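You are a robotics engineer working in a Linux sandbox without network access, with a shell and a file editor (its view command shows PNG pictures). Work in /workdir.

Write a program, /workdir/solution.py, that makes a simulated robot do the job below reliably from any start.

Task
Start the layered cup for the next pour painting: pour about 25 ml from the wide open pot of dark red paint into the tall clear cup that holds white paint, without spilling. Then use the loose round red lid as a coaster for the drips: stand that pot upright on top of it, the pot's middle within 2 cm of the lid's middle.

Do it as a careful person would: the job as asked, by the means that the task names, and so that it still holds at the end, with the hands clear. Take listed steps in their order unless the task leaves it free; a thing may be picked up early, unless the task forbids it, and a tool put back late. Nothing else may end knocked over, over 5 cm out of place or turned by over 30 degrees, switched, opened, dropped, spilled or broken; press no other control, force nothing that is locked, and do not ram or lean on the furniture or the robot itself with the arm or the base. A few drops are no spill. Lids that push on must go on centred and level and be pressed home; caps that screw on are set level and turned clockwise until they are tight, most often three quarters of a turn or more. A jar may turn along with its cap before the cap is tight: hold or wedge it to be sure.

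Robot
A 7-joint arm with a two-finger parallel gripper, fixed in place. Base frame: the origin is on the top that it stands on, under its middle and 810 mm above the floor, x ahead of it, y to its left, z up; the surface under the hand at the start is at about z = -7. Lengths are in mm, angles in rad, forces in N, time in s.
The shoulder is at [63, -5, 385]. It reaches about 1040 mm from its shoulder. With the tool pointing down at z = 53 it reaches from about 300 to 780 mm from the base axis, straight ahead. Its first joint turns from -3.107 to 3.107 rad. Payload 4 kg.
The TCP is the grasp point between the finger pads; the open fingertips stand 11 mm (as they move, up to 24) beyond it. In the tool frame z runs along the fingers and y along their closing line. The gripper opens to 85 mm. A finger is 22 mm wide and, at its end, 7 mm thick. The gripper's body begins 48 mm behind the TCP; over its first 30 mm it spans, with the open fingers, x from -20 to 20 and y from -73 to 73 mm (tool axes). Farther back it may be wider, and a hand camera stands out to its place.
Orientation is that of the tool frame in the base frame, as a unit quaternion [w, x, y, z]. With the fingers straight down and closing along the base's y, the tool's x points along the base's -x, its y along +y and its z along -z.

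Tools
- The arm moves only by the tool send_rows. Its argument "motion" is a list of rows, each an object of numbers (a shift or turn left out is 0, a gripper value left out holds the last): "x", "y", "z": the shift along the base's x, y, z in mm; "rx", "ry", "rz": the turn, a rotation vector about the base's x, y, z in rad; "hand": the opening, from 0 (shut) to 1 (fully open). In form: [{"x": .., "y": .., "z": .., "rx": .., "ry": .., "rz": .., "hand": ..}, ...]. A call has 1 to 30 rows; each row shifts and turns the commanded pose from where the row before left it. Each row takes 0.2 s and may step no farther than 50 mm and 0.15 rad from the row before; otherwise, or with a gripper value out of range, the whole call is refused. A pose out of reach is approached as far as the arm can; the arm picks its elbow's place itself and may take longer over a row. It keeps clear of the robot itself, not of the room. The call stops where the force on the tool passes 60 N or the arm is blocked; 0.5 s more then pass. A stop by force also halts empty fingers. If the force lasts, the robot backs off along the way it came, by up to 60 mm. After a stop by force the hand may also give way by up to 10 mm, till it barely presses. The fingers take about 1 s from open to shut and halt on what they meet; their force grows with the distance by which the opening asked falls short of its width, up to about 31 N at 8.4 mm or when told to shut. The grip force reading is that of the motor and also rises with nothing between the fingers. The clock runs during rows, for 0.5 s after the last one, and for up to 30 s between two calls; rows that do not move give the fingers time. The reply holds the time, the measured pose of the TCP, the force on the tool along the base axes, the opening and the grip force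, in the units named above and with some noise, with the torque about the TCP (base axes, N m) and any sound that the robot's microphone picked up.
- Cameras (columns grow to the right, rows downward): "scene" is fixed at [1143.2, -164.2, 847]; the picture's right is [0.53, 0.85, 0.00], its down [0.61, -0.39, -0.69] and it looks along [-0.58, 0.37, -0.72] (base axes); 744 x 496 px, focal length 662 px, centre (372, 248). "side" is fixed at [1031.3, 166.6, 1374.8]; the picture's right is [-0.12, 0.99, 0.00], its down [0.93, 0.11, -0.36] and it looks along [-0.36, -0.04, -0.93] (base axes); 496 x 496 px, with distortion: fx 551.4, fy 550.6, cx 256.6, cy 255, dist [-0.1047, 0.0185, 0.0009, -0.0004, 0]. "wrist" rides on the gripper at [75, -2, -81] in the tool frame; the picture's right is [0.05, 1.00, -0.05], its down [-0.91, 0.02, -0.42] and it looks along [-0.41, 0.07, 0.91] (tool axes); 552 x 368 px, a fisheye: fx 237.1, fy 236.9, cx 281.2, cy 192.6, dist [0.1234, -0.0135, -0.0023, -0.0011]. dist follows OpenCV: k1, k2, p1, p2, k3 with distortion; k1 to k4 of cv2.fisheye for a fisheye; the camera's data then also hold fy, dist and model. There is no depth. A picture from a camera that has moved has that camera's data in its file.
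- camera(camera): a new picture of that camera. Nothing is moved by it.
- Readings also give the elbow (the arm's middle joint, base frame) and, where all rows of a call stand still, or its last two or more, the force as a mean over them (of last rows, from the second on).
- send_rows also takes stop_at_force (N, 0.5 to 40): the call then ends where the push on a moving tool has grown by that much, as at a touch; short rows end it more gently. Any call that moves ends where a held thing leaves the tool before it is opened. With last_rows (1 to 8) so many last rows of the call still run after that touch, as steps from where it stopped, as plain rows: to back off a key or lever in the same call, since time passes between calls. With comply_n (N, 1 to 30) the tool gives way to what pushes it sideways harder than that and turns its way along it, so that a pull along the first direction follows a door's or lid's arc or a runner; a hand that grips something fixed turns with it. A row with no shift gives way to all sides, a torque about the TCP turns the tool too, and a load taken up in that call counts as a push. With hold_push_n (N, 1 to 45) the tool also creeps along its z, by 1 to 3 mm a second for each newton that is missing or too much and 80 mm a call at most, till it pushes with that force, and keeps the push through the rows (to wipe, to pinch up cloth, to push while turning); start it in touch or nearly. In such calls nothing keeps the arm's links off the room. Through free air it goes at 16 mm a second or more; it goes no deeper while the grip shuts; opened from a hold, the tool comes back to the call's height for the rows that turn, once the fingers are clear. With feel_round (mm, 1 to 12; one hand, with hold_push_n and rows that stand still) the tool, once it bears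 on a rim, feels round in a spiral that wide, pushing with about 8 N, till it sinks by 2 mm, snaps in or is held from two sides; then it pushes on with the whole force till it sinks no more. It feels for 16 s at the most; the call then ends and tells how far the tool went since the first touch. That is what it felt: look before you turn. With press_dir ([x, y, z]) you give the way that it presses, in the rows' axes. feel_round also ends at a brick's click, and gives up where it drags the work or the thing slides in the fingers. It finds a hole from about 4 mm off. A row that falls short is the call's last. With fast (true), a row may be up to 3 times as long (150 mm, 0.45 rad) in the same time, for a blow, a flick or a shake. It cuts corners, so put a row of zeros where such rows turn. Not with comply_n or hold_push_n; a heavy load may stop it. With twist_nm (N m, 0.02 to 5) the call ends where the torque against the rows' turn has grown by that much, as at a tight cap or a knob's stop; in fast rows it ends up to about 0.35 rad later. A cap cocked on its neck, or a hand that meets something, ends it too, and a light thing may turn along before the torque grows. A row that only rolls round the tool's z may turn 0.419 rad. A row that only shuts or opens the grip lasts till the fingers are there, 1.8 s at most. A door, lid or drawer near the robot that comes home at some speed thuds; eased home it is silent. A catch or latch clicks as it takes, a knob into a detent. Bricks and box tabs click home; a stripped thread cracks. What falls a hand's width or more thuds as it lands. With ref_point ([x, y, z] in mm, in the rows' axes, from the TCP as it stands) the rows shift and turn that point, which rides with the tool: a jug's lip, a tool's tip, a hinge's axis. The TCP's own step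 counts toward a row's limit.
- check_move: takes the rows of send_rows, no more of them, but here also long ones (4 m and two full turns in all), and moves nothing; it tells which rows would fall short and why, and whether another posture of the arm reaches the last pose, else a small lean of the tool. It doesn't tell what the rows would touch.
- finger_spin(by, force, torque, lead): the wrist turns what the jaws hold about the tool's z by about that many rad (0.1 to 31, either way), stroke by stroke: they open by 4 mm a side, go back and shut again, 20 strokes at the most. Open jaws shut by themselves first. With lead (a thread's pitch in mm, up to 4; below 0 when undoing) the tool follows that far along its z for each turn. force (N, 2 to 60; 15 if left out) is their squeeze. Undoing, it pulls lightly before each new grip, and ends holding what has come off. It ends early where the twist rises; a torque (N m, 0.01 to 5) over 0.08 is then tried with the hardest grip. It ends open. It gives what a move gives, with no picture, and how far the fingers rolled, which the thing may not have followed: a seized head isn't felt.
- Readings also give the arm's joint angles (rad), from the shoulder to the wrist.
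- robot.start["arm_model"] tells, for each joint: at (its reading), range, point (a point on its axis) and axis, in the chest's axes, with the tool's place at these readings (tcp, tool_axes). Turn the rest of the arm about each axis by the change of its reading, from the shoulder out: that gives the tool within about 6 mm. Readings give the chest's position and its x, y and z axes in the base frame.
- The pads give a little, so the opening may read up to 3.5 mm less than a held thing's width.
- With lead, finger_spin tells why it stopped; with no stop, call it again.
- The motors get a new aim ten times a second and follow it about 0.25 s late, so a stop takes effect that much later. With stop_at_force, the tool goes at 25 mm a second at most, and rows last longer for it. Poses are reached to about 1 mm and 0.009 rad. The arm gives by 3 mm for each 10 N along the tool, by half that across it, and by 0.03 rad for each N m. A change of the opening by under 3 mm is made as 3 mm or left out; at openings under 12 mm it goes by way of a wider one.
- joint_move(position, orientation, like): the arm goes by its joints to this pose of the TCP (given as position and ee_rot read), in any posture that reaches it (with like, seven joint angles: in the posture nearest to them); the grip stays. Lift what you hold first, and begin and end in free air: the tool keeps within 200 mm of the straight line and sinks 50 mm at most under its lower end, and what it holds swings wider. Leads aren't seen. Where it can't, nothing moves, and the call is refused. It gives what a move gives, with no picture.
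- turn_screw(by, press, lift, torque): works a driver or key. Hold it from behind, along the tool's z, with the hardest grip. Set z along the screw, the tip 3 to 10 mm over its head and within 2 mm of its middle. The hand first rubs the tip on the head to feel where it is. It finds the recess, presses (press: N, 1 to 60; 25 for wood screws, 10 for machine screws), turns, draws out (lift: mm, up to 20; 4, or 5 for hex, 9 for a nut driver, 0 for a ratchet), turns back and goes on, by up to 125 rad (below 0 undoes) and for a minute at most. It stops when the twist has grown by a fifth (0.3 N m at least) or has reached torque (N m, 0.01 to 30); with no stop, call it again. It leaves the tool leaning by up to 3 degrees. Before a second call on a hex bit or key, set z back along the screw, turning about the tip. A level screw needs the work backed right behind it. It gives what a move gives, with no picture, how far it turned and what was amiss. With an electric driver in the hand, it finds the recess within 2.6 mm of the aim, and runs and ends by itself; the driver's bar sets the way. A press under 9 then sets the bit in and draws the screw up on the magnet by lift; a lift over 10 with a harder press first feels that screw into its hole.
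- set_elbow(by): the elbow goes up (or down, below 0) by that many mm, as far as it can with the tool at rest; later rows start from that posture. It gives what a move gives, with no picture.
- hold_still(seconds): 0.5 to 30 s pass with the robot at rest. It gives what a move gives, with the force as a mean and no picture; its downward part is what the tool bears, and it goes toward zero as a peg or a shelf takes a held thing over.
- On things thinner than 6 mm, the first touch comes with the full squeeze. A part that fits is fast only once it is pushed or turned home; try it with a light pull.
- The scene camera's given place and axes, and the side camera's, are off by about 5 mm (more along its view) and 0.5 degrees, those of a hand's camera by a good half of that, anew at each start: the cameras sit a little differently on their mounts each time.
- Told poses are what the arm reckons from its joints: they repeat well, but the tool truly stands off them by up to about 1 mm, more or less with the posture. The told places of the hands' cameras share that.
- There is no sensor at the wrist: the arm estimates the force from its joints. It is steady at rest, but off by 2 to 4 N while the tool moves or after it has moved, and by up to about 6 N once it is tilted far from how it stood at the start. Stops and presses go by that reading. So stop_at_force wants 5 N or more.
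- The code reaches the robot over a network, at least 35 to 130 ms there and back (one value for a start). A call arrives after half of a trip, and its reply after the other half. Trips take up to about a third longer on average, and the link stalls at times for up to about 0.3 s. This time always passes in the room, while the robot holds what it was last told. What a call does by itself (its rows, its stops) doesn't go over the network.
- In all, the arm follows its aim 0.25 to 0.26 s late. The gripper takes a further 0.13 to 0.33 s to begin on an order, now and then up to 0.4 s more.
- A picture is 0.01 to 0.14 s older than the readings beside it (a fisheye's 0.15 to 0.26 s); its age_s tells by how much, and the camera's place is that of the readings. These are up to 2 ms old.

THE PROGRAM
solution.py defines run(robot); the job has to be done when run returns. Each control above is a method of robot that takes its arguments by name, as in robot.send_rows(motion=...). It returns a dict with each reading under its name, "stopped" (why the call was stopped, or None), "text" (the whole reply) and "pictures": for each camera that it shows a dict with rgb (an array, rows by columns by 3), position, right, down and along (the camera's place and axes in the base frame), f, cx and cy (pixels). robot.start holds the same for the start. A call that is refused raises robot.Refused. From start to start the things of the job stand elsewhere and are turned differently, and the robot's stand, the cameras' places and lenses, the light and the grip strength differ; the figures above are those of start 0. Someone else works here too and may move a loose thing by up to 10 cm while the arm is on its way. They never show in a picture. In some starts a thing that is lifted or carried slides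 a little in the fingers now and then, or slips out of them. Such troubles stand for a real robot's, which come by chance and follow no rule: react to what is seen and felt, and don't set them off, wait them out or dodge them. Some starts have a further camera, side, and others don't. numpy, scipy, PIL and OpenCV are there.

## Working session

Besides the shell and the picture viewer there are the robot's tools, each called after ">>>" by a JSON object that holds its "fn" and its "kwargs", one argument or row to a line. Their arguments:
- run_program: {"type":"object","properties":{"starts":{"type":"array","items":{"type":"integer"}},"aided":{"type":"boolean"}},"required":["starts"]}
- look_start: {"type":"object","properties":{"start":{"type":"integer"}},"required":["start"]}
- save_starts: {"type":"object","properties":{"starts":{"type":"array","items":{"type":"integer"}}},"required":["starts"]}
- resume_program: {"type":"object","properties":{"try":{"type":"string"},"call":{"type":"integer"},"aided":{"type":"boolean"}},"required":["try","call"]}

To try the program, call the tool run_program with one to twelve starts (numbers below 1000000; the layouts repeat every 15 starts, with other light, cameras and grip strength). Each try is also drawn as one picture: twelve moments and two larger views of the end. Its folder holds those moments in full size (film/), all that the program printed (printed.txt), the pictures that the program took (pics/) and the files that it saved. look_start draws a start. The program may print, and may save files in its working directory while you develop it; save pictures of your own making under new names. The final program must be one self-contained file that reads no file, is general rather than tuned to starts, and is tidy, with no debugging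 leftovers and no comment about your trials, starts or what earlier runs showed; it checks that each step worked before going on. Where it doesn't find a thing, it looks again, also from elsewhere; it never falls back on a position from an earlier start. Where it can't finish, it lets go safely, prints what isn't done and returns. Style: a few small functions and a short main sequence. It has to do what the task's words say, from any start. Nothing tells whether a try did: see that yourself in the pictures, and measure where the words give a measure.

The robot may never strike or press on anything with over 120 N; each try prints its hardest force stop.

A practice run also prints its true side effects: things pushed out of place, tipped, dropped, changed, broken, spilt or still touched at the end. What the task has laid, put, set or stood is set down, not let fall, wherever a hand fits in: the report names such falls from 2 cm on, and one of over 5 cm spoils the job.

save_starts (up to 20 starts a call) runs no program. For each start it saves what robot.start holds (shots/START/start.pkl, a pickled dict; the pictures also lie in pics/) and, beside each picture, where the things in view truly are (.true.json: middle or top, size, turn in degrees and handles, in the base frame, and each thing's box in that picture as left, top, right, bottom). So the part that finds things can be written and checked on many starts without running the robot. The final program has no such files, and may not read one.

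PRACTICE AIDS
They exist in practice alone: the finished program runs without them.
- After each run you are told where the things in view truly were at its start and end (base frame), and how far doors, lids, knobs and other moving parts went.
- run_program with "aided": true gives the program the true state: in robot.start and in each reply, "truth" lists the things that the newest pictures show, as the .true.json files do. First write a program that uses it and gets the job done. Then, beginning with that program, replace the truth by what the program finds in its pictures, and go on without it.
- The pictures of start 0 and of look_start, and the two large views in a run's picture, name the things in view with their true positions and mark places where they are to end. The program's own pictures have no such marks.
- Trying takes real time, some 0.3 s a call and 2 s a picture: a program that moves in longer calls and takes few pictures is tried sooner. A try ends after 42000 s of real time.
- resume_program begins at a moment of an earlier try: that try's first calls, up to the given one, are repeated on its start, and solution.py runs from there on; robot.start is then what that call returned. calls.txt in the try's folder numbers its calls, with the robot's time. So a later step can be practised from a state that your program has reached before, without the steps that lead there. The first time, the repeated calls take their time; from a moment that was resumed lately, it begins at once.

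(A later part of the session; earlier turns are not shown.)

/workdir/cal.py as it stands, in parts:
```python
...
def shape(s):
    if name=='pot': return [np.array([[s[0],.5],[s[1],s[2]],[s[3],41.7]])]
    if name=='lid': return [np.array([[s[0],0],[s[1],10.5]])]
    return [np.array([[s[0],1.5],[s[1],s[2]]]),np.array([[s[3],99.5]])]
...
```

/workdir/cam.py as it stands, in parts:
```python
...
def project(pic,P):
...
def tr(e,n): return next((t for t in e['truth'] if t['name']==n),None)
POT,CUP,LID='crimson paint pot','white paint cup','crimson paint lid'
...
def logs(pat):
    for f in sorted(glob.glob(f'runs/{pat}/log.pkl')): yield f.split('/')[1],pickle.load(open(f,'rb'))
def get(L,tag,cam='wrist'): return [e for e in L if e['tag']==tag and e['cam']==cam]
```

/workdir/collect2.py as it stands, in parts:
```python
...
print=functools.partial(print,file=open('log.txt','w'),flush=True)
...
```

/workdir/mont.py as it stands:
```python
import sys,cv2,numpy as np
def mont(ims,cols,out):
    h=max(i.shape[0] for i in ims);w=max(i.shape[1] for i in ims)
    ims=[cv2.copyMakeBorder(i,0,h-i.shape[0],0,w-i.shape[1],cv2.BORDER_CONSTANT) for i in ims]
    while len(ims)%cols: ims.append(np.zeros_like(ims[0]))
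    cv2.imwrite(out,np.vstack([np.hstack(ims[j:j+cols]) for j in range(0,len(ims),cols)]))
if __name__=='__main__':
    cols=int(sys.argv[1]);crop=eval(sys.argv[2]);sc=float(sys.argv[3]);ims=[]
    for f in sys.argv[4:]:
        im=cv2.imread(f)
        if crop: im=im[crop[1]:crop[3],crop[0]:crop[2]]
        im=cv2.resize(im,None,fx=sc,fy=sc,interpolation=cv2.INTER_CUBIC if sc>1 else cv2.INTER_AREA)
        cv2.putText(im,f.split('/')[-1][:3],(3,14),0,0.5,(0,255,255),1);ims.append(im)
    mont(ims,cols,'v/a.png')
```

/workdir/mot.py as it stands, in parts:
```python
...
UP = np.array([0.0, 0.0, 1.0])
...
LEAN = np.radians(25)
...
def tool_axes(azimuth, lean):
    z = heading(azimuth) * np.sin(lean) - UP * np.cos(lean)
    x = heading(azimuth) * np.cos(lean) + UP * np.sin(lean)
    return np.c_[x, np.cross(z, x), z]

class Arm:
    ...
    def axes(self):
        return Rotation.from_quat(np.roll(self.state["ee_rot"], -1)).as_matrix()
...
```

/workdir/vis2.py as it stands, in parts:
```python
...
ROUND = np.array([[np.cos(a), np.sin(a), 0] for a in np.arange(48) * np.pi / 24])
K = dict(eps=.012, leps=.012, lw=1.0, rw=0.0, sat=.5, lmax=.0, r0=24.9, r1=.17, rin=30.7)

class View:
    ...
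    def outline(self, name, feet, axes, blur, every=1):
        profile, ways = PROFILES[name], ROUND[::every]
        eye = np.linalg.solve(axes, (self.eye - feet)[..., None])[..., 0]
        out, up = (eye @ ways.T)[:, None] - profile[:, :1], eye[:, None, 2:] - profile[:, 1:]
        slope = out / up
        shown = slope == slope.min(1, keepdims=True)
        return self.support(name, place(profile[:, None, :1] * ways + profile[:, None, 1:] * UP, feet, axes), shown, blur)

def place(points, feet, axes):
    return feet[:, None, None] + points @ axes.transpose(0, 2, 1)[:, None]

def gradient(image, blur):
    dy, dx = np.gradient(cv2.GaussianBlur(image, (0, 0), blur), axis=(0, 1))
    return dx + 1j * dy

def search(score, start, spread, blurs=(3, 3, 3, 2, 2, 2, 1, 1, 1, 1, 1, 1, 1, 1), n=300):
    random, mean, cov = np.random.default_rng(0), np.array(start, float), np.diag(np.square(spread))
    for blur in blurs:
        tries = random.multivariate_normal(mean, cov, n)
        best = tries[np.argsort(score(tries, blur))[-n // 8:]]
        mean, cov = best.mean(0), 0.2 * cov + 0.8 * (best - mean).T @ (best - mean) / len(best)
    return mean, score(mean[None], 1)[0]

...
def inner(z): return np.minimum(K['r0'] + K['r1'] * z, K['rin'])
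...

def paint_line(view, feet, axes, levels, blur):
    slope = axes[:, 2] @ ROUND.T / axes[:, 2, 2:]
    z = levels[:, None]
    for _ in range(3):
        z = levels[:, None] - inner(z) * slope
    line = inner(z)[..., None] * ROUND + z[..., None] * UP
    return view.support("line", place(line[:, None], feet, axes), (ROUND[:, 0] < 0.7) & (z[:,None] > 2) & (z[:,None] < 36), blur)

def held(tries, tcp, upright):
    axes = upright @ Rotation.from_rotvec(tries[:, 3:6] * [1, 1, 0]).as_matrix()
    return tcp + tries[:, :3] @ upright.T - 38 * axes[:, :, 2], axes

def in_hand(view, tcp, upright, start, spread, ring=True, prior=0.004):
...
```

View /workdir/v/a.png

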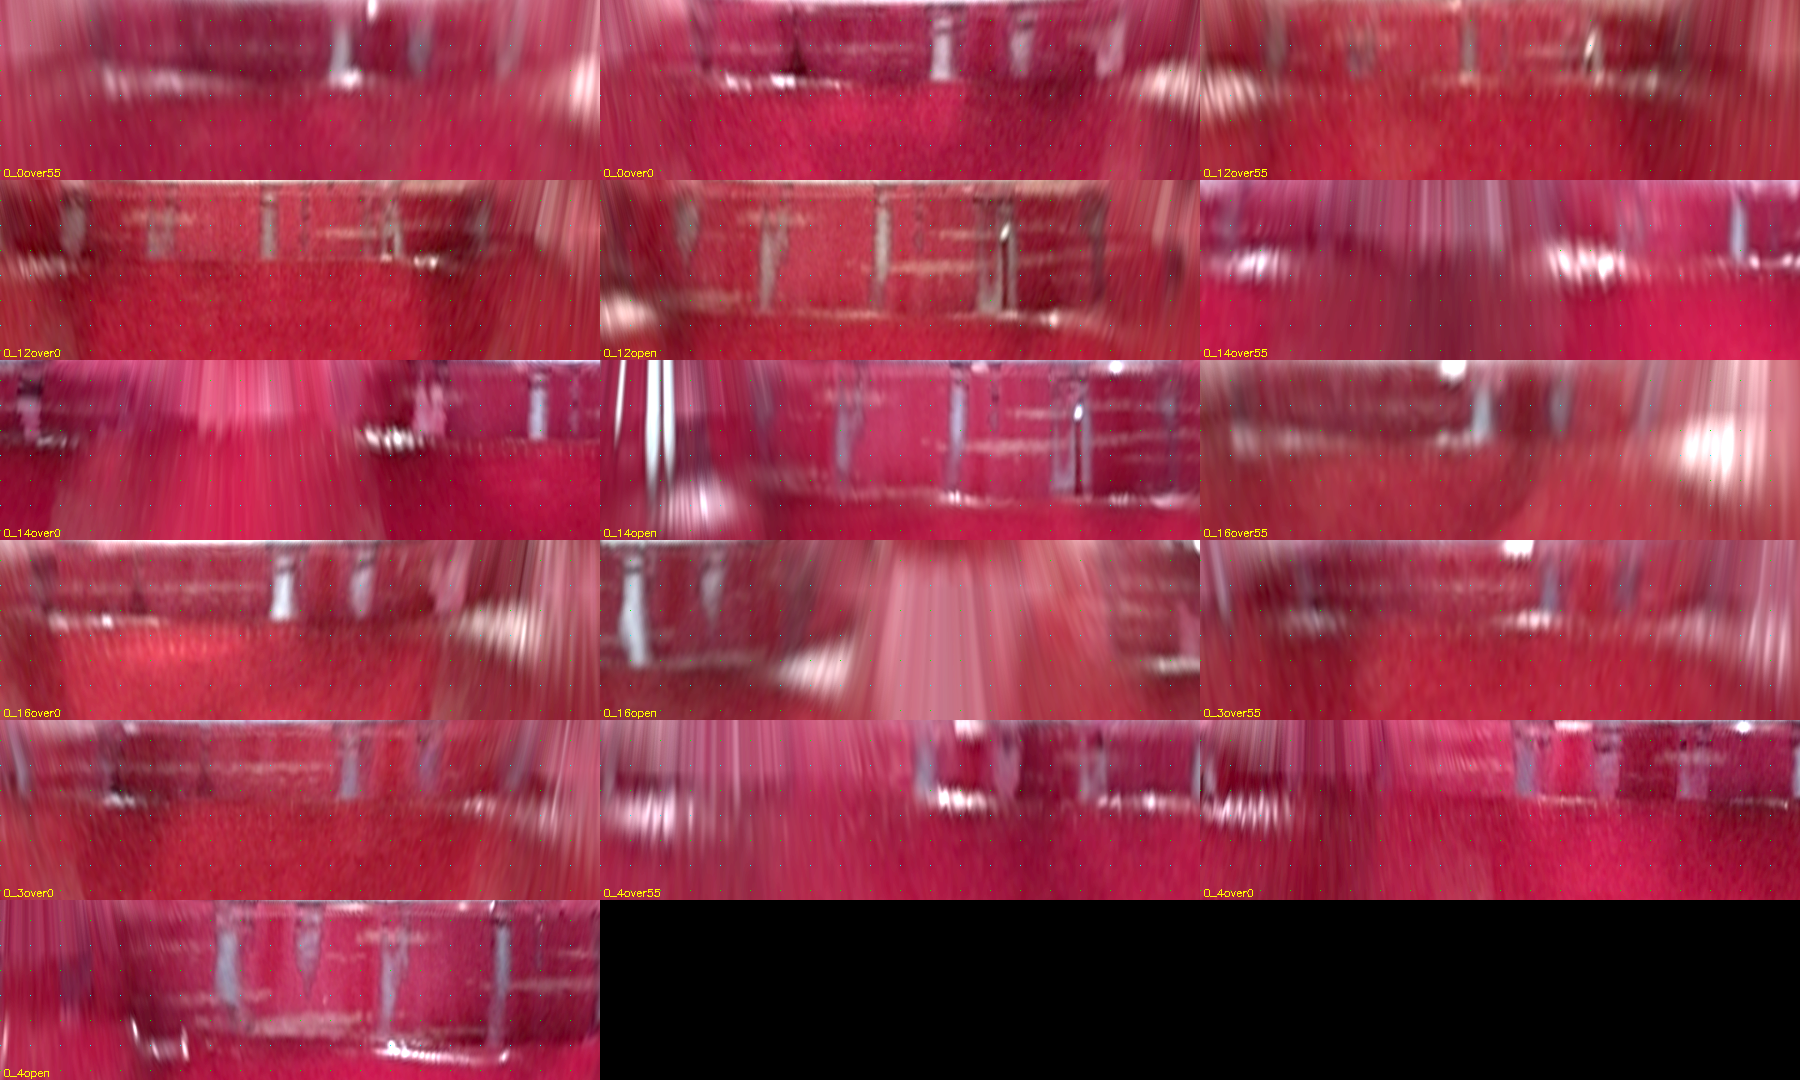

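```bash
cd /workdir && cat > t16.py <<'E'
from cam import *;from vis2 import *;import sys,time,vis2
from mot import tool_axes,LEAN
lv=np.arange(8,36,.1);D=[]
for r,L in logs('01*'):
    g=get(L,'gripped')[-1];t0=None
    for e in L:
        if e['cam']!='wrist' or not(e['tag'] in('over0','gripped','lifted') or e['tag'][:3]=='cup'): continue
        t=tr(e,POT);tcp,R=e['pose'];U=R@tool_axes(0,LEAN).T
        if t['tilt']>1: continue
        v=View(e['pic']);p,q=search(lambda t,b:v.outline('pot',t,np.tile(U,(len(t),1,1)),b),np.array(t['centre'])-[0,0,21],[4,4,4])
        D.append((r[2:4]+r[9:],e['tag'],e['pic'],p,U))
pickle.dump(D,open('lev.pkl','wb'))
E
python t16.py; cat > t17.py <<'E'
from cam import *;from vis2 import *;import itertools
D=pickle.load(open('lev.pkl','rb'));lv=np.arange(8,36,.1)
def ev(pic,p,U,arc=100,d=1.,win=5,eps=.05,blur=.7,off=.12):
    v=View(pic);a=np.radians(np.arange(180-arc,180+arc+1,3.));W=np.c_[np.cos(a),np.sin(a),0*a]
    px=v.project(p+(inner(lv)[:,None,None]*W+lv[:,None,None]*UP)@U.T);n=1j*np.gradient(px,axis=1);n/=abs(n)
    im=np.log(cv2.GaussianBlur(v.rgb,(0,0),blur)+off)
    S=lambda q:cv2.remap(im,np.dstack([q.real,q.imag]).astype('f'),None,cv2.INTER_LINEAR,borderMode=cv2.BORDER_REPLICATE)
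    E=np.linalg.norm(ndimage.uniform_filter1d(S(px+d*n)-S(px-d*n),win,axis=1),axis=-1)
    return (E*E/(E*E+eps**2)).mean(1)
if __name__=='__main__':
  for kw in [{},dict(arc=80),dict(arc=125),dict(d=1.5),dict(win=1),dict(win=3),dict(win=9),dict(eps=.1),dict(eps=.2),dict(eps=.1,win=3),dict(eps=.1,win=3,blur=1),dict(eps=.1,win=3,off=.3)]:
    o={};M=[]
    for r,tag,pic,p,U in D:
        E=ev(pic,p,U,**kw);z=lv[E.argmax()];M.append(E.max()/E[abs(lv-z)>2.5].max());o.setdefault(r,[]).append((tag,z))
    sd=[np.std([z for t,z in v if t in('over0','gripped','lifted','cup0')]) for v in o.values()]
    print(kw,np.percentile(M,[0,5,20,50]),np.percentile(sd,[50,80,100]))
    if kw==dict(eps=.1,win=3): keep=o
  for r,v in keep.items(): print(r,*[f"{t[:5]}:{z:.1f}" for t,z in v])
E
python t17.py
```

```text
{} [1.   1.01 1.03 1.08] [0.48 2.51 3.65]
{'arc': 80} [1.   1.01 1.03 1.08] [0.43 1.05 3.29]
{'arc': 125} [1.   1.01 1.02 1.07] [0.48 2.26 4.12]
{'d': 1.5} [1.   1.   1.02 1.06] [0.52 0.99 2.75]
{'win': 1} [1.   1.01 1.03 1.07] [0.56 2.47 3.48]
{'win': 3} [1.   1.01 1.03 1.07] [0.46 2.44 3.52]
{'win': 9} [1.   1.01 1.03 1.1 ] [0.31 1.   3.91]
{'eps': 0.1} [1.   1.01 1.07 1.16] [0.42 2.45 3.52]
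{'eps': 0.2} [1.01 1.02 1.12 1.28] [0.48 1.65 3.39]
{'eps': 0.1, 'win': 3} [1.   1.02 1.07 1.15] [0.43 2.54 3.52]
{'eps': 0.1, 'win': 3, 'blur': 1} [1.   1.02 1.06 1.17] [0.52 2.55 3.39]
{'eps': 0.1, 'win': 3, 'off': 0.3} [1.   1.03 1.11 1.27] [0.29 1.82 3.55]
0_0 over0:28.7 gripp:28.4 lifte:27.5 cup0:27.4
0_12 over0:28.0 gripp:28.1 lifte:27.7 cup0:27.3 cup43:21.0 cup47:19.3 cup51:16.0
0_14 over0:26.8 gripp:26.7 lifte:27.4 cup0:27.7 cup43:20.5 cup47:17.8 cup51:15.3
0_16 over0:28.4 gripp:27.4 lifte:27.4 cup0:27.4 cup43:21.4 cup47:18.8
0_3 over0:33.5 gripp:33.7
0_4 over0:28.7 gripp:28.5 lifte:28.5 cup0:28.2
1_0 over0:28.4 gripp:28.4 lifte:27.4
1_10 over0:35.9 gripp:33.5 lifte:27.5 cup0:28.3
1_11 over0:33.2 gripp:35.9 lifte:27.7 cup0:35.8 cup40:23.2 cup44:19.6 cup49:18.3
1_13 over0:28.4 gripp:28.4 lifte:28.1 cup0:28.1 cup40:22.8 cup44:20.0 cup49:16.6
1_16 over0:28.2 gripp:28.5
1_2 over0:28.6 gripp:28.7 lifte:28.4 cup0:33.1 cup44:21.3
1_3 over0:33.4 gripp:33.6 lifte:27.8
1_5 over0:28.2 gripp:28.3 lifte:28.2 cup0:27.6 cup40:22.1
1_6 over0:32.9 gripp:33.2 lifte:33.1 cup0:33.1 cup40:21.9 cup44:18.9 cup49:16.9
2_19 over0:28.4 gripp:27.6 lifte:27.6 cup0:27.2 cup48:17.7 cup48:17.7 cup48:17.8 cup48:17.8
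2_9 over0:35.9 gripp:27.5 lifte:33.4
```

```bash
cd /workdir && cat > t18.py <<'E'
from t17 import *
from mont import mont
lv2=np.arange(-8,8.1,.5);F=[];ims=[]
for r,tag,pic,p,U in D:
    E=ev(pic,p,U,eps=.2);E[lv>31]=0;z=lv[E.argmax()]
    v=View(pic);a=np.radians(np.arange(80,281,1.));W=np.c_[np.cos(a),np.sin(a),0*a];zz=z+lv2
    px=v.project(p+(inner(zz)[:,None,None]*W+zz[:,None,None]*UP)@U.T)
    im=cv2.remap(v.rgb,np.dstack([px.real,px.imag]).astype('f'),None,cv2.INTER_LINEAR)
    lg=np.log(ndimage.gaussian_filter(im,(1,2,0))+.12)
    dz=np.linalg.norm(np.gradient(lg,axis=0),axis=-1);da=np.linalg.norm(np.gradient(lg,axis=1),axis=-1)
    F.append([np.median(lg[...,0]-lg[10,:,0],1),np.median(lg[...,1]-lg[10,:,1],1),np.median(lg[...,2]-lg[10,:,2],1),dz.mean(1),np.median(dz,1),da.mean(1)])
    zz=np.arange(42,10,-.4);px=v.project(p+(inner(zz)[:,None,None]*W+zz[:,None,None]*UP)@U.T)
    im=cv2.remap(v.rgb,np.dstack([px.real,px.imag]).astype('f'),None,cv2.INTER_LINEAR)
    im=(255*(im/np.median(im[...,0])/1.7).clip(0,1)**.8).astype('uint8')[...,::-1].copy();im[int(round((42-z)/.4)),::20]=(0,255,0)
    cv2.putText(im,r+tag,(3,77),0,.33,(0,255,255));ims.append(im)
mont(ims,8,'v/a.png')
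F=np.array(F)*100;np.set_printoptions(precision=0,linewidth=250)
print((lv2[6:-2]*2).astype(int))
for k,n in enumerate('R G B dzmean dzmed da'.split()): print(n,F[:,k,6:-2].mean(0).round(1).tolist(),'\n   sd',F[:,k,6:-2].std(0).round(1).tolist())
E
python t18.py
```

```text
[-10  -9  -8  -7  -6  -5  -4  -3  -2  -1   0   1   2   3   4   5   6   7   8   9  10  11  12  13  14]
R [3.700000047683716, 2.9000000953674316, 2.0, 1.100000023841858, 0.0, -1.100000023841858, -2.200000047683716, -3.4000000953674316, -4.5, -5.599999904632568, -6.599999904632568, -7.900000095367432, -9.300000190734863, -10.5, -11.300000190734863, -12.0, -12.100000381469727, -11.5, -10.800000190734863, -9.899999618530273, -8.800000190734863, -7.800000190734863, -7.0, -6.300000190734863, -6.0] 
   sd [1.5, 1.2000000476837158, 0.8999999761581421, 0.5, 0.0, 0.5, 1.100000023841858, 1.7000000476837158, 2.299999952316284, 3.4000000953674316, 4.400000095367432, 5.599999904632568, 6.800000190734863, 7.800000190734863, 8.399999618530273, 9.100000381469727, 9.5, 9.800000190734863, 9.800000190734863, 9.899999618530273, 9.899999618530273, 10.100000381469727, 10.199999809265137, 10.199999809265137, 10.199999809265137]
G [-3.4000000953674316, -3.0999999046325684, -2.4000000953674316, -1.2999999523162842, 0.0, 1.600000023841858, 3.299999952316284, 5.199999809265137, 7.5, 9.600000381469727, 11.5, 12.399999618530273, 12.5, 12.100000381469727, 11.100000381469727, 10.0, 9.300000190734863, 9.399999618530273, 10.300000190734863, 12.100000381469727, 14.0, 16.100000381469727, 18.100000381469727, 19.799999237060547, 20.399999618530273] 
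   sd [4.699999809265137, 3.700000047683716, 2.4000000953674316, 1.2000000476837158, 0.0, 1.2000000476837158, 2.5999999046325684, 3.799999952316284, 4.800000190734863, 6.300000190734863, 7.699999809265137, 9.399999618530273, 11.5, 13.0, 12.899999618530273, 11.899999618530273, 10.899999618530273, 10.5, 10.699999809265137, 11.300000190734863, 11.800000190734863, 12.399999618530273, 13.100000381469727, 13.800000190734863, 14.399999618530273]
B [0.4000000059604645, 0.20000000298023224, -0.0, -0.10000000149011612, 0.0, 0.20000000298023224, 0.699999988079071, 1.2999999523162842, 2.5, 4.199999809265137, 5.900000095367432, 6.800000190734863, 7.0, 6.900000095367432, 6.5, 6.300000190734863, 6.400000095367432, 6.900000095367432, 7.800000190734863, 9.0, 10.399999618530273, 12.0, 13.600000381469727, 14.699999809265137, 14.800000190734863] 
   sd [2.5999999046325684, 2.0, 1.399999976158142, 0.699999988079071, 0.0, 0.800000011920929, 1.600000023841858, 2.5999999046325684, 3.5999999046325684, 4.900000095367432, 6.0, 6.900000095367432, 7.900000095367432, 8.800000190734863, 9.199999809265137, 9.399999618530273, 9.600000381469727, 9.899999618530273, 10.199999809265137, 10.5, 10.800000190734863, 11.199999809265137, 11.600000381469727, 11.800000190734863, 12.0]
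dzmean [2.0999999046325684, 2.4000000953674316, 2.799999952316284, 3.4000000953674316, 4.099999904632568, 4.800000190734863, 5.400000095367432, 5.900000095367432, 6.699999809265137, 8.199999809265137, 9.300000190734863, 8.600000381469727, 7.199999809265137, 6.099999904632568, 5.300000190734863, 4.800000190734863, 4.300000190734863, 4.0, 4.0, 4.199999809265137, 4.5, 4.5, 4.400000095367432, 4.300000190734863, 4.0] 
   sd [1.100000023841858, 1.5, 2.0, 2.299999952316284, 2.5, 2.5, 2.299999952316284, 2.0, 1.899999976158142, 2.0999999046325684, 2.0999999046325684, 2.0, 1.899999976158142, 1.899999976158142, 2.200000047683716, 2.200000047683716, 1.7000000476837158, 1.2999999523162842, 1.2000000476837158, 1.5, 1.7999999523162842, 1.899999976158142, 1.7999999523162842, 1.399999976158142, 1.2000000476837158]
dzmed [1.7999999523162842, 2.0, 2.200000047683716, 2.5, 2.799999952316284, 3.0999999046325684, 3.5999999046325684, 4.099999904632568, 4.800000190734863, 6.0, 7.0, 6.099999904632568, 4.900000095367432, 4.0, 3.5999999046325684, 3.4000000953674316, 3.200000047683716, 3.200000047683716, 3.299999952316284, 3.4000000953674316, 3.700000047683716, 3.700000047683716, 3.5999999046325684, 3.5, 3.200000047683716] 
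   sd [0.6000000238418579, 0.800000011920929, 1.0, 1.0, 1.0, 1.0, 1.2000000476837158, 1.2000000476837158, 1.2000000476837158, 1.5, 1.7999999523162842, 1.600000023841858, 1.5, 1.100000023841858, 1.2000000476837158, 1.2000000476837158, 1.2000000476837158, 1.2000000476837158, 1.2999999523162842, 1.399999976158142, 1.7999999523162842, 2.0, 2.0999999046325684, 1.899999976158142, 1.5]
da [1.2000000476837158, 1.2999999523162842, 1.2999999523162842, 1.399999976158142, 1.5, 1.600000023841858, 1.899999976158142, 2.0999999046325684, 2.4000000953674316, 2.799999952316284, 3.200000047683716, 3.5999999046325684, 3.799999952316284, 4.0, 4.0, 4.099999904632568, 4.099999904632568, 4.099999904632568, 4.099999904632568, 4.099999904632568, 4.099999904632568, 4.099999904632568, 4.0, 4.0, 3.9000000953674316] 
   sd [0.20000000298023224, 0.30000001192092896, 0.30000001192092896, 0.4000000059604645, 0.6000000238418579, 0.699999988079071, 0.800000011920929, 1.0, 1.0, 1.100000023841858, 1.0, 1.0, 1.0, 1.0, 1.100000023841858, 1.100000023841858, 1.100000023841858, 1.100000023841858, 1.2000000476837158, 1.2000000476837158, 1.2000000476837158, 1.2000000476837158, 1.2000000476837158, 1.2000000476837158, 1.2000000476837158]
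```

View /workdir/v/a.png

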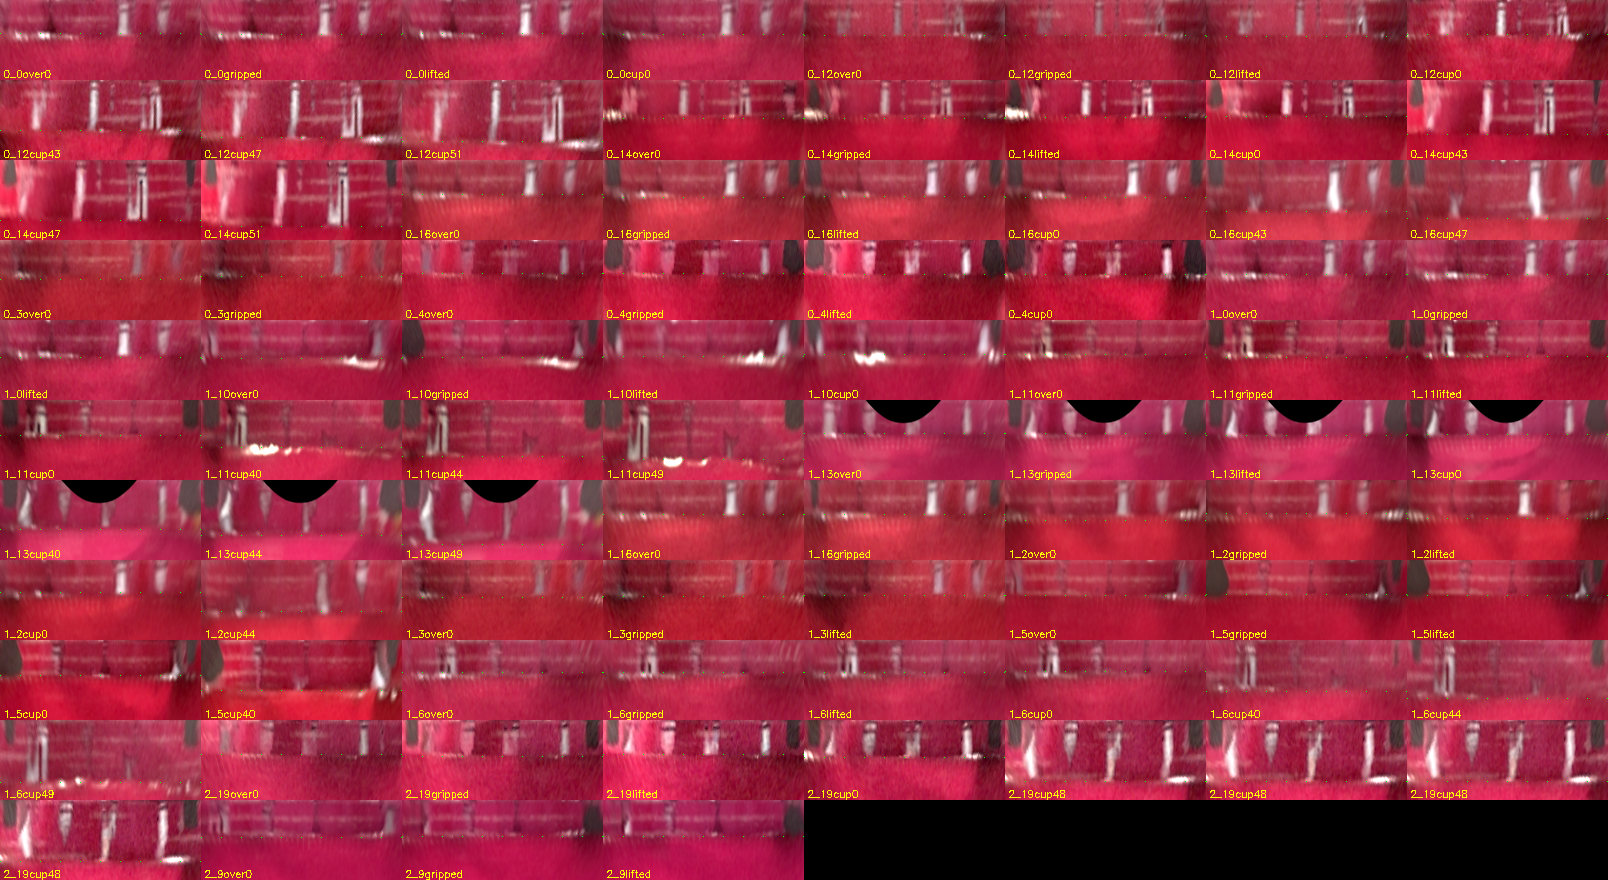

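```bash
cd /workdir && cat > t19.py <<'E'
from t17 import *
np.set_printoptions(precision=2)
Z=[]
for r,tag,pic,p,U in D:
    E=ev(pic,p,U,eps=.2);E[lv>31]=0;Z.append(lv[E.argmax()])
def ev2(pic,p,U,arc=100,eps=.08,blur=.7,off=.12,ker={0:1,-4:-1}):
    v=View(pic);a=np.radians(np.arange(180-arc,180+arc+1,5.));W=np.c_[np.cos(a),np.sin(a),0*a]
    g=(abs(gradient(np.log(v.rgb+off),blur))**2).sum(-1);g=(g/(g+eps**2)).astype('f')
    E=0
    for dz,w in ker.items():
        z=lv+dz;q=v.project(p+(inner(z)[:,None,None]*W+z[:,None,None]*UP)@U.T)
        E=E+w*cv2.remap(g,np.dstack([q.real,q.imag]).astype('f'),None,cv2.INTER_LINEAR).mean(1)
    return E
for kw in [{},dict(eps=.04),dict(eps=.12),dict(blur=1),dict(blur=.5),dict(off=.3,eps=.05),dict(arc=120),dict(ker={0:1,-2:-1}),dict(ker={0:1,-3:-1}),dict(ker={0:1,-2:-.5,-5:-.5}),dict(ker={0:1,-2:-.3,-4:-.4,-6:-.5,-8:-.5}),dict(ker={2:.3,0:1,-2:-.3,-4:-.4,-6:-.5,-8:-.5}),dict(ker={0:1,-2.5:-.4,-5:-.4,-7.5:-.4})]:
    o={};M=[];e=[]
    for (r,tag,pic,p,U),z0 in zip(D,Z):
        E=ev2(pic,p,U,**kw);z=lv[E.argmax()];M.append(E.max()-E[abs(lv-z)>3].max());o.setdefault(r,[]).append((tag,z));e.append(z-z0)
    sd=[np.std([z for t,z in v if t in('over0','gripped','lifted','cup0')]) for v in o.values()]
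    print(kw,np.percentile(M,[0,5,20,50]),np.percentile(sd,[50,80,100]),np.percentile(e,[0,10,50,90,100]))
for r,v in o.items(): print(r,*[f"{t[:5]}:{z:.1f}" for t,z in v])
E
python t19.py
```

```text
{} [0.06 0.08 0.14 0.19] [0.3  0.39 0.69] [-4.4  -2.81 -0.2   0.1   0.6 ]
{'eps': 0.04} [0.   0.06 0.1  0.14] [0.37 1.11 1.37] [-4.8  -3.3  -0.9   0.07  0.6 ]
{'eps': 0.12} [0.04 0.07 0.13 0.19] [0.25 0.42 0.94] [-4.1 -2.6 -0.2  0.2  1.4]
{'blur': 1} [0.08 0.1  0.16 0.21] [0.29 0.41 0.6 ] [-4.7  -3.01 -0.5   0.    0.6 ]
{'blur': 0.5} [0.03 0.06 0.12 0.16] [0.32 0.44 0.75] [-4.2  -2.47 -0.2   0.3   0.8 ]
{'off': 0.3, 'eps': 0.05} [0.06 0.09 0.15 0.2 ] [0.25 0.48 0.7 ] [-4.3  -2.78 -0.25  0.17  0.6 ]
{'arc': 120} [0.03 0.06 0.09 0.16] [0.36 0.44 0.94] [-4.3  -3.01 -0.3   0.2   0.6 ]
{'ker': {0: 1, -2: -1}} [0.   0.01 0.04 0.1 ] [0.72 2.86 3.63] [-5.5  -3.2  -0.6   5.19 11.4 ]
{'ker': {0: 1, -3: -1}} [0.02 0.08 0.12 0.18] [0.26 0.54 1.32] [-4.9  -3.01 -0.5   0.    0.5 ]
{'ker': {0: 1, -2: -0.5, -5: -0.5}} [0.05 0.08 0.11 0.17] [0.34 0.42 0.77] [-5.  -2.9 -0.6 -0.1  0.3]
{'ker': {0: 1, -2: -0.3, -4: -0.4, -6: -0.5, -8: -0.5}} [0.07 0.1  0.14 0.2 ] [0.32 0.39 0.52] [-4.6  -2.94 -0.4   0.    0.3 ]
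{'ker': {2: 0.3, 0: 1, -2: -0.3, -4: -0.4, -6: -0.5, -8: -0.5}} [0.07 0.12 0.19 0.23] [0.29 0.41 0.77] [-4.6  -2.81 -0.8  -0.1   0.2 ]
{'ker': {0: 1, -2.5: -0.4, -5: -0.4, -7.5: -0.4}} [0.08 0.1  0.14 0.2 ] [0.33 0.4  0.56] [-4.6  -2.87 -0.4   0.    0.5 ]
0_0 over0:26.2 gripp:26.5 lifte:27.1 cup0:27.3
0_12 over0:27.9 gripp:27.7 lifte:27.9 cup0:27.6 cup43:21.5 cup47:18.7 cup51:15.2
0_14 over0:26.7 gripp:26.6 lifte:27.3 cup0:27.6 cup43:20.4 cup47:18.0 cup51:15.4
0_16 over0:26.7 gripp:27.1 lifte:27.5 cup0:27.5 cup43:21.2 cup47:18.7
0_3 over0:26.5 gripp:26.9
0_4 over0:27.6 gripp:28.4 lifte:28.4 cup0:27.9
1_0 over0:26.7 gripp:27.0 lifte:27.3
1_10 over0:23.3 gripp:23.1 lifte:23.0 cup0:23.7
1_11 over0:27.6 gripp:27.6 lifte:28.1 cup0:28.0 cup40:19.7 cup44:19.5 cup49:14.9
1_13 over0:28.3 gripp:28.5 lifte:28.2 cup0:28.2 cup40:22.4 cup44:20.0 cup49:16.4
1_16 over0:26.6 gripp:27.3
1_2 over0:25.8 gripp:26.2 lifte:26.7 cup0:27.3 cup44:19.8
1_3 over0:26.7 gripp:26.8 lifte:27.5
1_5 over0:27.9 gripp:27.6 lifte:28.0 cup0:27.3 cup40:21.7
1_6 over0:26.0 gripp:26.5 lifte:26.8 cup0:26.6 cup40:21.6 cup44:18.9 cup49:14.3
2_19 over0:28.0 gripp:27.7 lifte:28.4 cup0:27.2 cup48:17.3 cup48:17.2 cup48:17.4 cup48:17.1
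2_9 over0:26.7 gripp:27.3 lifte:27.5
```

```bash
cd /workdir && cat > t20.py <<'E'
from t17 import *
from scipy.optimize import minimize
from scipy.special import logsumexp
np.set_printoptions(precision=1,linewidth=200,suppress=True)
Z=[]
for r,tag,pic,p,U in D:
    E=ev(pic,p,U,eps=.2);E[lv>31]=0;Z.append(lv[E.argmax()])
Z=np.array(Z);zz=np.arange(0,42.1,.25);c=np.arange(32,145)
def strips(pic,p,U,eps=.1,blur=.6):
    v=View(pic);a=np.radians(np.arange(80,281,2.5));W=np.c_[np.cos(a),np.sin(a),0*a]
    q=v.project(p+(inner(zz)[:,None,None]*W+zz[:,None,None]*UP)@U.T)
    lg=cv2.remap(np.log(cv2.GaussianBlur(v.rgb,(0,0),blur)+.12),np.dstack([q.real,q.imag]).astype('f'),None,cv2.INTER_LINEAR,borderMode=cv2.BORDER_REPLICATE)
    sat=lambda d,e:(lambda s:(s/(s+e*e)).mean(1))((d*d).sum(-1))
    dz=np.roll(lg,-2,0)-np.roll(lg,2,0)
    return dict(dz=sat(dz,.15),da=sat(lg[:,2:]-lg[:,:-2],.15),R=np.tanh(dz[...,0]/.1).mean(1),G=np.tanh(dz[...,1]/.1).mean(1),B=np.tanh((dz[...,2]-dz[...,1])/.05).mean(1))
S=[strips(*d[2:]) for d in D]
def train(spec):
    X=np.array([[s[k][c+int(o*4)] for k,os in spec.items() for o in os] for s in S]).transpose(0,2,1)
    T=np.exp(-.5*((zz[c]-Z[:,None])/.4)**2);T/=T.sum(1,keepdims=True)
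    def f(w):
        l=X@w;l-=logsumexp(l,1,keepdims=True);return -(T*l).sum()+.002*w@w,np.einsum('nz,nzk->k',np.exp(l)-T,X)+.004*w
    w=minimize(f,np.zeros(X.shape[2]),jac=True).x;l=X@w;e=zz[c][l.argmax(1)]-Z
    m=np.where(abs(zz[c]-Z[:,None])<1,l,-99).max(1)-np.where(abs(zz[c]-Z[:,None])>2,l,-99).max(1)
    print(spec,'\n  w',w,'loss',f(w)[0].round(),'err',np.percentile(e,[0,10,90,100]),'margin',np.percentile(m,[0,5,20,50]))
O=[-6,-4,-2,-1,0,1,2,4]
train(dict(dz=O));train(dict(dz=O,da=O));train(dict(dz=O,da=O,R=O,G=O,B=O))
train(dict(dz=[-5,0],da=[-2,1]));train(dict(dz=[-5,0,2],da=[-2,1]));train(dict(dz=[-5,0],da=[-2,1],R=[0]));train(dict(dz=[-5,0],da=[-2,1],R=[0],G=[0],B=[0]));train(dict(dz=[0],da=[-2,1]));train(dict(dz=[0],da=[-3,.5]));train(dict(dz=[-5,0],R=[0]))
E
python t20.py
```

```text
{'dz': [-6, -4, -2, -1, 0, 1, 2, 4]} 
  w [-14.5   4.   -3.6   2.   23.3   2.6  -1.8  -1.5] loss 193.0 err [-1.1 -0.3  0.3  2.6] margin [-2.   0.5  1.7  3.2]
{'dz': [-6, -4, -2, -1, 0, 1, 2, 4], 'da': [-6, -4, -2, -1, 0, 1, 2, 4]} 
  w [-10.1   3.3  -0.5   5.3  25.4   3.4  -2.   -3.3  -1.9  -4.    5.1  -2.9  -6.9  -4.6   1.4   1.7] loss 190.0 err [-1.9 -0.3  0.3  2.6] margin [-0.7  0.7  1.9  3.1]
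{'dz': [-6, -4, -2, -1, 0, 1, 2, 4], 'da': [-6, -4, -2, -1, 0, 1, 2, 4], 'R': [-6, -4, -2, -1, 0, 1, 2, 4], 'G': [-6, -4, -2, -1, 0, 1, 2, 4], 'B': [-6, -4, -2, -1, 0, 1, 2, 4]} 
  w [-7.7 -1.3  0.1  7.2 25.4  5.4 -0.6 -2.4  0.3 -1.8  0.7 -1.9 -4.1 -5.9 -0.3 -2.5 -2.8 -4.2  1.3 -5.1 -1.7  2.1 -3.8 -0.   3.4 -0.8  2.   1.5  0.6  0.9  1.3 -1.3  3.1 -1.1  2.8  2.2  0.1  2.3 -0.1
 -0.4] loss 186.0 err [-1.9 -0.1  0.3  2.6] margin [-0.5  0.8  1.8  3.6]
{'dz': [-5, 0], 'da': [-2, 1]} 
  w [-7.4 26.3 -0.2 -4.8] loss 198.0 err [-4.  -0.2  0.6  7.2] margin [-1.6  0.4  1.4  2.5]
{'dz': [-5, 0, 2], 'da': [-2, 1]} 
  w [-7.4 26.2 -0.1 -0.2 -4.8] loss 198.0 err [-4.  -0.2  0.6  7.2] margin [-1.6  0.4  1.4  2.4]
{'dz': [-5, 0], 'da': [-2, 1], 'R': [0]} 
  w [-5.3 25.  -2.3 -3.3 -2.6] loss 196.0 err [-4.  -0.3  0.6  2.6] margin [-1.9  0.3  1.6  2.5]
{'dz': [-5, 0], 'da': [-2, 1], 'R': [0], 'G': [0], 'B': [0]} 
  w [-5.7 24.6  0.8 -3.4 -5.2  3.3  1.6] loss 194.0 err [-2.1 -0.2  0.6  2.6] margin [-1.3  0.4  1.6  3.1]
{'dz': [0], 'da': [-2, 1]} 
  w [26.9 -5.2 -6. ] loss 201.0 err [-4.  -0.3  0.9  7.2] margin [-1.4 -0.6  0.9  2.3]
{'dz': [0], 'da': [-3, 0.5]} 
  w [27.1 -5.8 -5.9] loss 199.0 err [-4.  -0.3  0.7  7.2] margin [-1.6 -0.3  1.1  2.5]
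{'dz': [-5, 0], 'R': [0]} 
  w [-8.1 23.7 -2.4] loss 197.0 err [-4.  -0.2  0.8  2.6] margin [-2.2  0.6  1.4  2.6]
```

```bash
cd /workdir && python - <<'E'
s=open('vis2.py').read()
a=s.index('def paint_line');b=s.index('def held')
s=s[:a]+'''FAR = np.array([[np.cos(a), np.sin(a), 0] for a in np.radians(np.arange(64, 297, 4))])
def paint_line(view, feet, axes, levels, blur):
    slope = axes[:, 2] @ FAR.T / axes[:, 2, 2:]
    z = levels[:, None]
    for _ in range(3):
        z = levels[:, None] - inner(z) * slope
    z = z[:, None] + np.array([[.5 * blur], [-.5 * blur], [-6 + .5 * blur], [-6 - .5 * blur]])
    if ('log', blur) not in view.fields: view.fields['log', blur] = np.log(cv2.GaussianBlur(view.rgb, (0, 0), .6 * blur) + .12)
    pixels = view.project(place(inner(z)[..., None] * FAR + z[..., None] * UP, feet, axes))
    c = cv2.remap(view.fields['log', blur], pixels.view(np.float32).reshape(len(z), -1, 2), None, cv2.INTER_LINEAR, borderMode=cv2.BORDER_REPLICATE).reshape(*z.shape, 3)
    d = ((c[:, ::2] - c[:, 1::2]) ** 2).sum(-1)
    d = d / (d + K['le'] ** 2)
    return np.where((z[:, 0] > 2) & (z[:, 0] < 39), d[:, 0] - .5 * d[:, 1], .15).mean(1)

'''+s[b:]
s=s.replace('K = dict(','K = dict(le=.15, ')
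open('vis2.py','w').write(s)
E
cat > t21.py <<'E'
from cam import *;from vis2 import *;import sys,time,vis2
from mot import tool_axes,LEAN
from multiprocessing import Pool
cv2.setNumThreads(1)
K.update(eval(sys.argv[2]) if len(sys.argv)>2 else {})
def job(a):
    r,L=a;ref=None;out=[];last=None
    for j,e in enumerate(L):
        if e['cam']!='wrist' or e['tag'][:3] not in('gri','lif','cup','til','lid') or e['tag']==last: continue
        last=e['tag']
        t=tr(e,POT);tcp,R=e['pose'];U=R@tool_axes(0,LEAN).T;v=View(e['pic']);t0=time.time()
        ring=U[2,2]>.88
        if ref is None: p,s,s0=in_hand(v,tcp,U,[0,0,11,0,0,27],[4,3,4,1e-4,1e-4,2])
        else: p,s,s0=in_hand(v,tcp,U,p,[4,2,5,.03,.07,3],ring)
        f,ax=held(p[None],tcp,U);f=f[0];ax=ax[0]
        err=np.r_[U.T@(f+21*ax[:,2]-t['centre']),np.degrees(np.arccos(ax[2,2]))-t['tilt']]
        if ref is None: ref=np.r_[err[:3],0]
        out.append((e['tag'],ring,err-ref,p,s,s0,time.time()-t0))
    return r,out
if __name__=='__main__':
  A=[]
  for r,out in Pool(2).imap(job,logs(sys.argv[1])):
    A+=out
    if len(sys.argv)<4: print(r[2:4]+r[9:],abs(np.array([o[2][:3] for o in out])).max(0).round(1),*[f"{o[0][0]+o[0][-2:]}:{o[2][3]:+.0f}"+(f"/{o[3][5]:.1f}" if o[1] else '') for o in out])
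  print(sys.argv[2:3],[np.percentile([abs(o[2][3]) for o in A if o[1]==k],[50,80,95,100]) for k in (True,False)],np.mean([o[6] for o in A]).round(2))
E
OMP_NUM_THREADS=1 python t21.py '01*'
```

```text
0_0 [0.4 1.3 1.1] ged:+0/27.2 led:+2/27.8 cp0:+1/28.6
0_12 [1.7 1.3 2.5] ged:+0/27.8 led:+2/28.2 cp0:+0/27.9 t25:+4/27.9 t43:+3 c43:+5/22.2 t47:+5 c47:+5/19.0 t51:+3 c51:+2/16.2 l10:+2/16.6 l15:+3/16.5
0_14 [1.1 1.  1.1] ged:+0/27.4 led:+0/27.7 cp0:+1/28.5 t25:-2/27.6 t43:+1 c43:+2/20.6 t47:+2 c47:+2/18.2 t51:+2 c51:+2/16.0 l10:+2/16.2 l15:+1/16.0
0_16 [2.3 1.4 1.4] ged:+0/28.4 led:+2/27.4 cp0:+1/27.6 t25:-8/28.9 t43:+0 c43:+2/22.0 t47:+2 c47:+3/18.9 t51:+2 c51:-3/19.0 l10:-2/18.7 l15:-2/19.0
0_3 [0. 0. 0.] ged:+0/27.8
0_4 [1.1 1.  1.3] ged:+0/28.5 led:+2/28.1 cp0:+2/28.2 t25:+1/27.6 t43:+2 c43:+0/20.8 t47:+3 c47:-0/18.8 t51:+2 c51:+2/15.3 l10:+3/15.3 l15:+2/14.9
1_0 [2.6 1.  2.2] ged:+0/28.4 led:+2/28.0 cp0:+0/26.8 t25:-5/26.8 t40:-3 c40:-0/23.6 t44:-2 c44:-0/21.2 t49:-1 c49:+1/17.9 l10:-2/16.5 l15:-3/16.4
1_10 [ 3.1  1.4 20.9] ged:-1/23.8 led:+1/24.3 cp0:+3/26.4 t25:+1/26.0 t40:-1 c40:+2/22.1 t44:-1 c44:+4/20.5 t49:-4 c49:+3/18.6 l10:+5/20.5 l15:+3/21.0
1_11 [1.6 1.  1.3] ged:+0/27.5 led:+1/27.5 cp0:+1/28.2 t25:-6/27.4 t40:+1 c40:+1/23.2 t44:+5 c44:+2/19.7 t49:+5 c49:+1/17.8 l10:+2/17.2 l15:+1/14.7
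1_13 [1.2 1.1 1.6] ged:+0/28.6 led:+3/28.2 cp0:+1/28.2 t25:-3/27.7 t40:-1 c40:+0/22.6 t44:-0 c44:+1/20.3 t49:-0 c49:+2/16.6 l10:+3/16.6 l15:+2/16.7
1_16 [ 4.1  1.6 10.3] ged:+0/28.3 led:-11/31.9 cp0:-12/38.7 t25:+2/42.3 t40:+3 c40:-3/39.2 t44:+0 c44:+3/38.2 t49:+8 c49:+0/36.6 l10:+1/34.7
1_2 [1.3 1.8 1.6] ged:+0/26.6 led:+2/27.4 cp0:+1/27.9 t25:-2/25.1 t40:-0 c40:-1/22.4 t44:-3 c44:+2/19.9 t49:+1 c49:+1/15.9 l10:+2/17.5 l15:+2/17.3
1_3 [1.8 1.3 2.8] ged:+0/27.7 led:-0/27.5 cp0:-2/27.5 t25:+4/28.0 t40:+6 c40:+0/22.6 t44:+6 c44:-8/24.4 t49:+8 c49:-8/23.0 l10:-0/23.6 l15:-5/22.2
1_5 [0.9 1.4 1.5] ged:-1/27.4 led:-0/28.3 cp0:+1/28.6 t25:+2/27.9 t40:+2 c40:+0/22.1 t44:+3 c44:+0/19.1 t49:+4 c49:+1/16.2 l10:+2/16.0 l15:+3/16.0
1_6 [2.7 1.6 2.9] ged:+0/27.3 led:+1/28.3 cp0:+2/28.4 t25:-6/27.1 t40:-5 c40:+1/22.1 t44:-4 c44:-0/19.2 t49:-1 c49:+3/14.8 l10:-2/16.0 l15:+2/15.8
2_19 [2.2 0.8 1.8] ged:+0/28.4 led:+3/27.9 cp0:+0/27.5 t25:+2/27.4 t48:+6 t20:-1/17.8 tt0:+1/17.9 c48:+1/17.8 l10:+3/18.6 l15:+2/18.6
2_9 [1.8 0.9 1.9] ged:-1/27.5 led:+2/27.5 cp0:-1/29.2 t25:-8/26.5 t48:-0 t20:-3/22.6 tt0:-0/16.7 c48:+0/15.7 l10:+2/13.0 l15:+2/13.7
[] [array([ 1.58,  2.73,  5.87, 12.07]), array([2.41, 4.6 , 5.98, 8.47])] 0.08
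```

```bash
cd /workdir && cat > t22.py <<'E'
from cam import *;from vis2 import *;import sys,time,vis2
from multiprocessing import Pool
cv2.setNumThreads(1)
D=pickle.load(open('lev.pkl','rb'))
def job(a):
    (r,tag,pic,f,U),kw=a;K0=dict(K);K.update(kw);v=View(pic)
    lvl=27.5 if tag[:3]!='cup' or tag=='cup0' else 22.5-(int(tag[3:])-40)*.62
    p,s,s0=in_hand(v,f,U,[1,0,39,0,0,lvl],[3,2,3,.03,.07,2],kw.get('ring',True),kw.get('prior',.001));K.update(K0)
    return np.r_[np.degrees(p[3:5]),p[5]-lvl,s-s0,s]
if __name__=='__main__':
  P=Pool(2)
  for kw in eval(sys.argv[1]):
    E=np.array(P.map(job,[(d,kw) for d in D]));R=np.array([d[0] for d in D])
    W=np.vstack([E[R==r]-E[R==r].mean(0) for r in set(R)])
    print(kw,'mean',E.mean(0)[:3],'sd',E.std(0)[:3],'within',W.std(0)[:3],'max',abs(E-E.mean(0)).max(0)[:3])
E
OMP_NUM_THREADS=1 python t22.py "[{},dict(ring=False),dict(ring=False,sat=0),dict(ring=False,sat=0,eps=.003),dict(ring=False,sat=0,eps=.04),dict(sat=0),dict(sat=0,lw=.5),dict(sat=0,lw=2),dict(sat=0,r0=25.4),dict(sat=0,r0=24.4),dict(sat=0,r0=24.4,r1=.19),dict(sat=0,r0=26.3,r1=.12),dict(sat=0,le=.08)]"
```

```text
{} mean [ 0.53 -0.    0.03] sd [1.51 1.47 0.92] within [1.06 1.17 0.55] max [5.56 4.86 4.04]
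{'ring': False} mean [ 0.12  1.41 -0.  ] sd [1.02 1.24 0.06] within [0.66 0.94 0.05] max [3.43 3.59 0.15]
{'ring': False, 'sat': 0} mean [ 0.19  1.32 -0.01] sd [1.09 1.27 0.07] within [0.7  0.96 0.07] max [3.53 3.79 0.21]
{'ring': False, 'sat': 0, 'eps': 0.003} mean [ 0.14  1.24 -0.01] sd [1.12 1.32 0.09] within [0.73 0.98 0.08] max [3.57 3.89 0.24]
{'ring': False, 'sat': 0, 'eps': 0.04} mean [0.2  1.29 0.  ] sd [1.04 1.18 0.07] within [0.65 0.91 0.06] max [2.93 3.76 0.19]
{'sat': 0} mean [0.42 0.2  0.05] sd [1.43 1.33 0.96] within [0.99 1.08 0.54] max [5.46 4.05 4.12]
{'sat': 0, 'lw': 0.5} mean [0.2  0.68 0.19] sd [1.2  1.18 1.  ] within [0.79 0.93 0.52] max [4.87 3.43 4.26]
{'sat': 0, 'lw': 2} mean [ 0.5  -0.59 -0.12] sd [1.73 1.72 0.96] within [1.21 1.37 0.55] max [5.18 5.45 3.88]
{'sat': 0, 'r0': 25.4} mean [ 0.45  0.65 -0.71] sd [1.24 1.47 0.91] within [0.84 1.19 0.49] max [4.32 5.62 4.1 ]
{'sat': 0, 'r0': 24.4} mean [0.39 0.14 0.81] sd [1.56 1.6  1.01] within [1.11 1.3  0.64] max [4.78 3.92 3.77]
{'sat': 0, 'r0': 24.4, 'r1': 0.19} mean [0.49 0.32 0.09] sd [1.48 1.4  0.93] within [1.01 1.19 0.55] max [5.46 4.43 4.09]
{'sat': 0, 'r0': 26.3, 'r1': 0.12} mean [ 0.22  0.42 -0.28] sd [1.3  1.6  1.11] within [0.89 1.29 0.74] max [4.67 5.66 4.19]
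{'sat': 0, 'le': 0.08} mean [ 0.5   0.28 -0.  ] sd [1.5  1.43 0.91] within [1.05 1.15 0.56] max [5.44 3.42 3.87]
```

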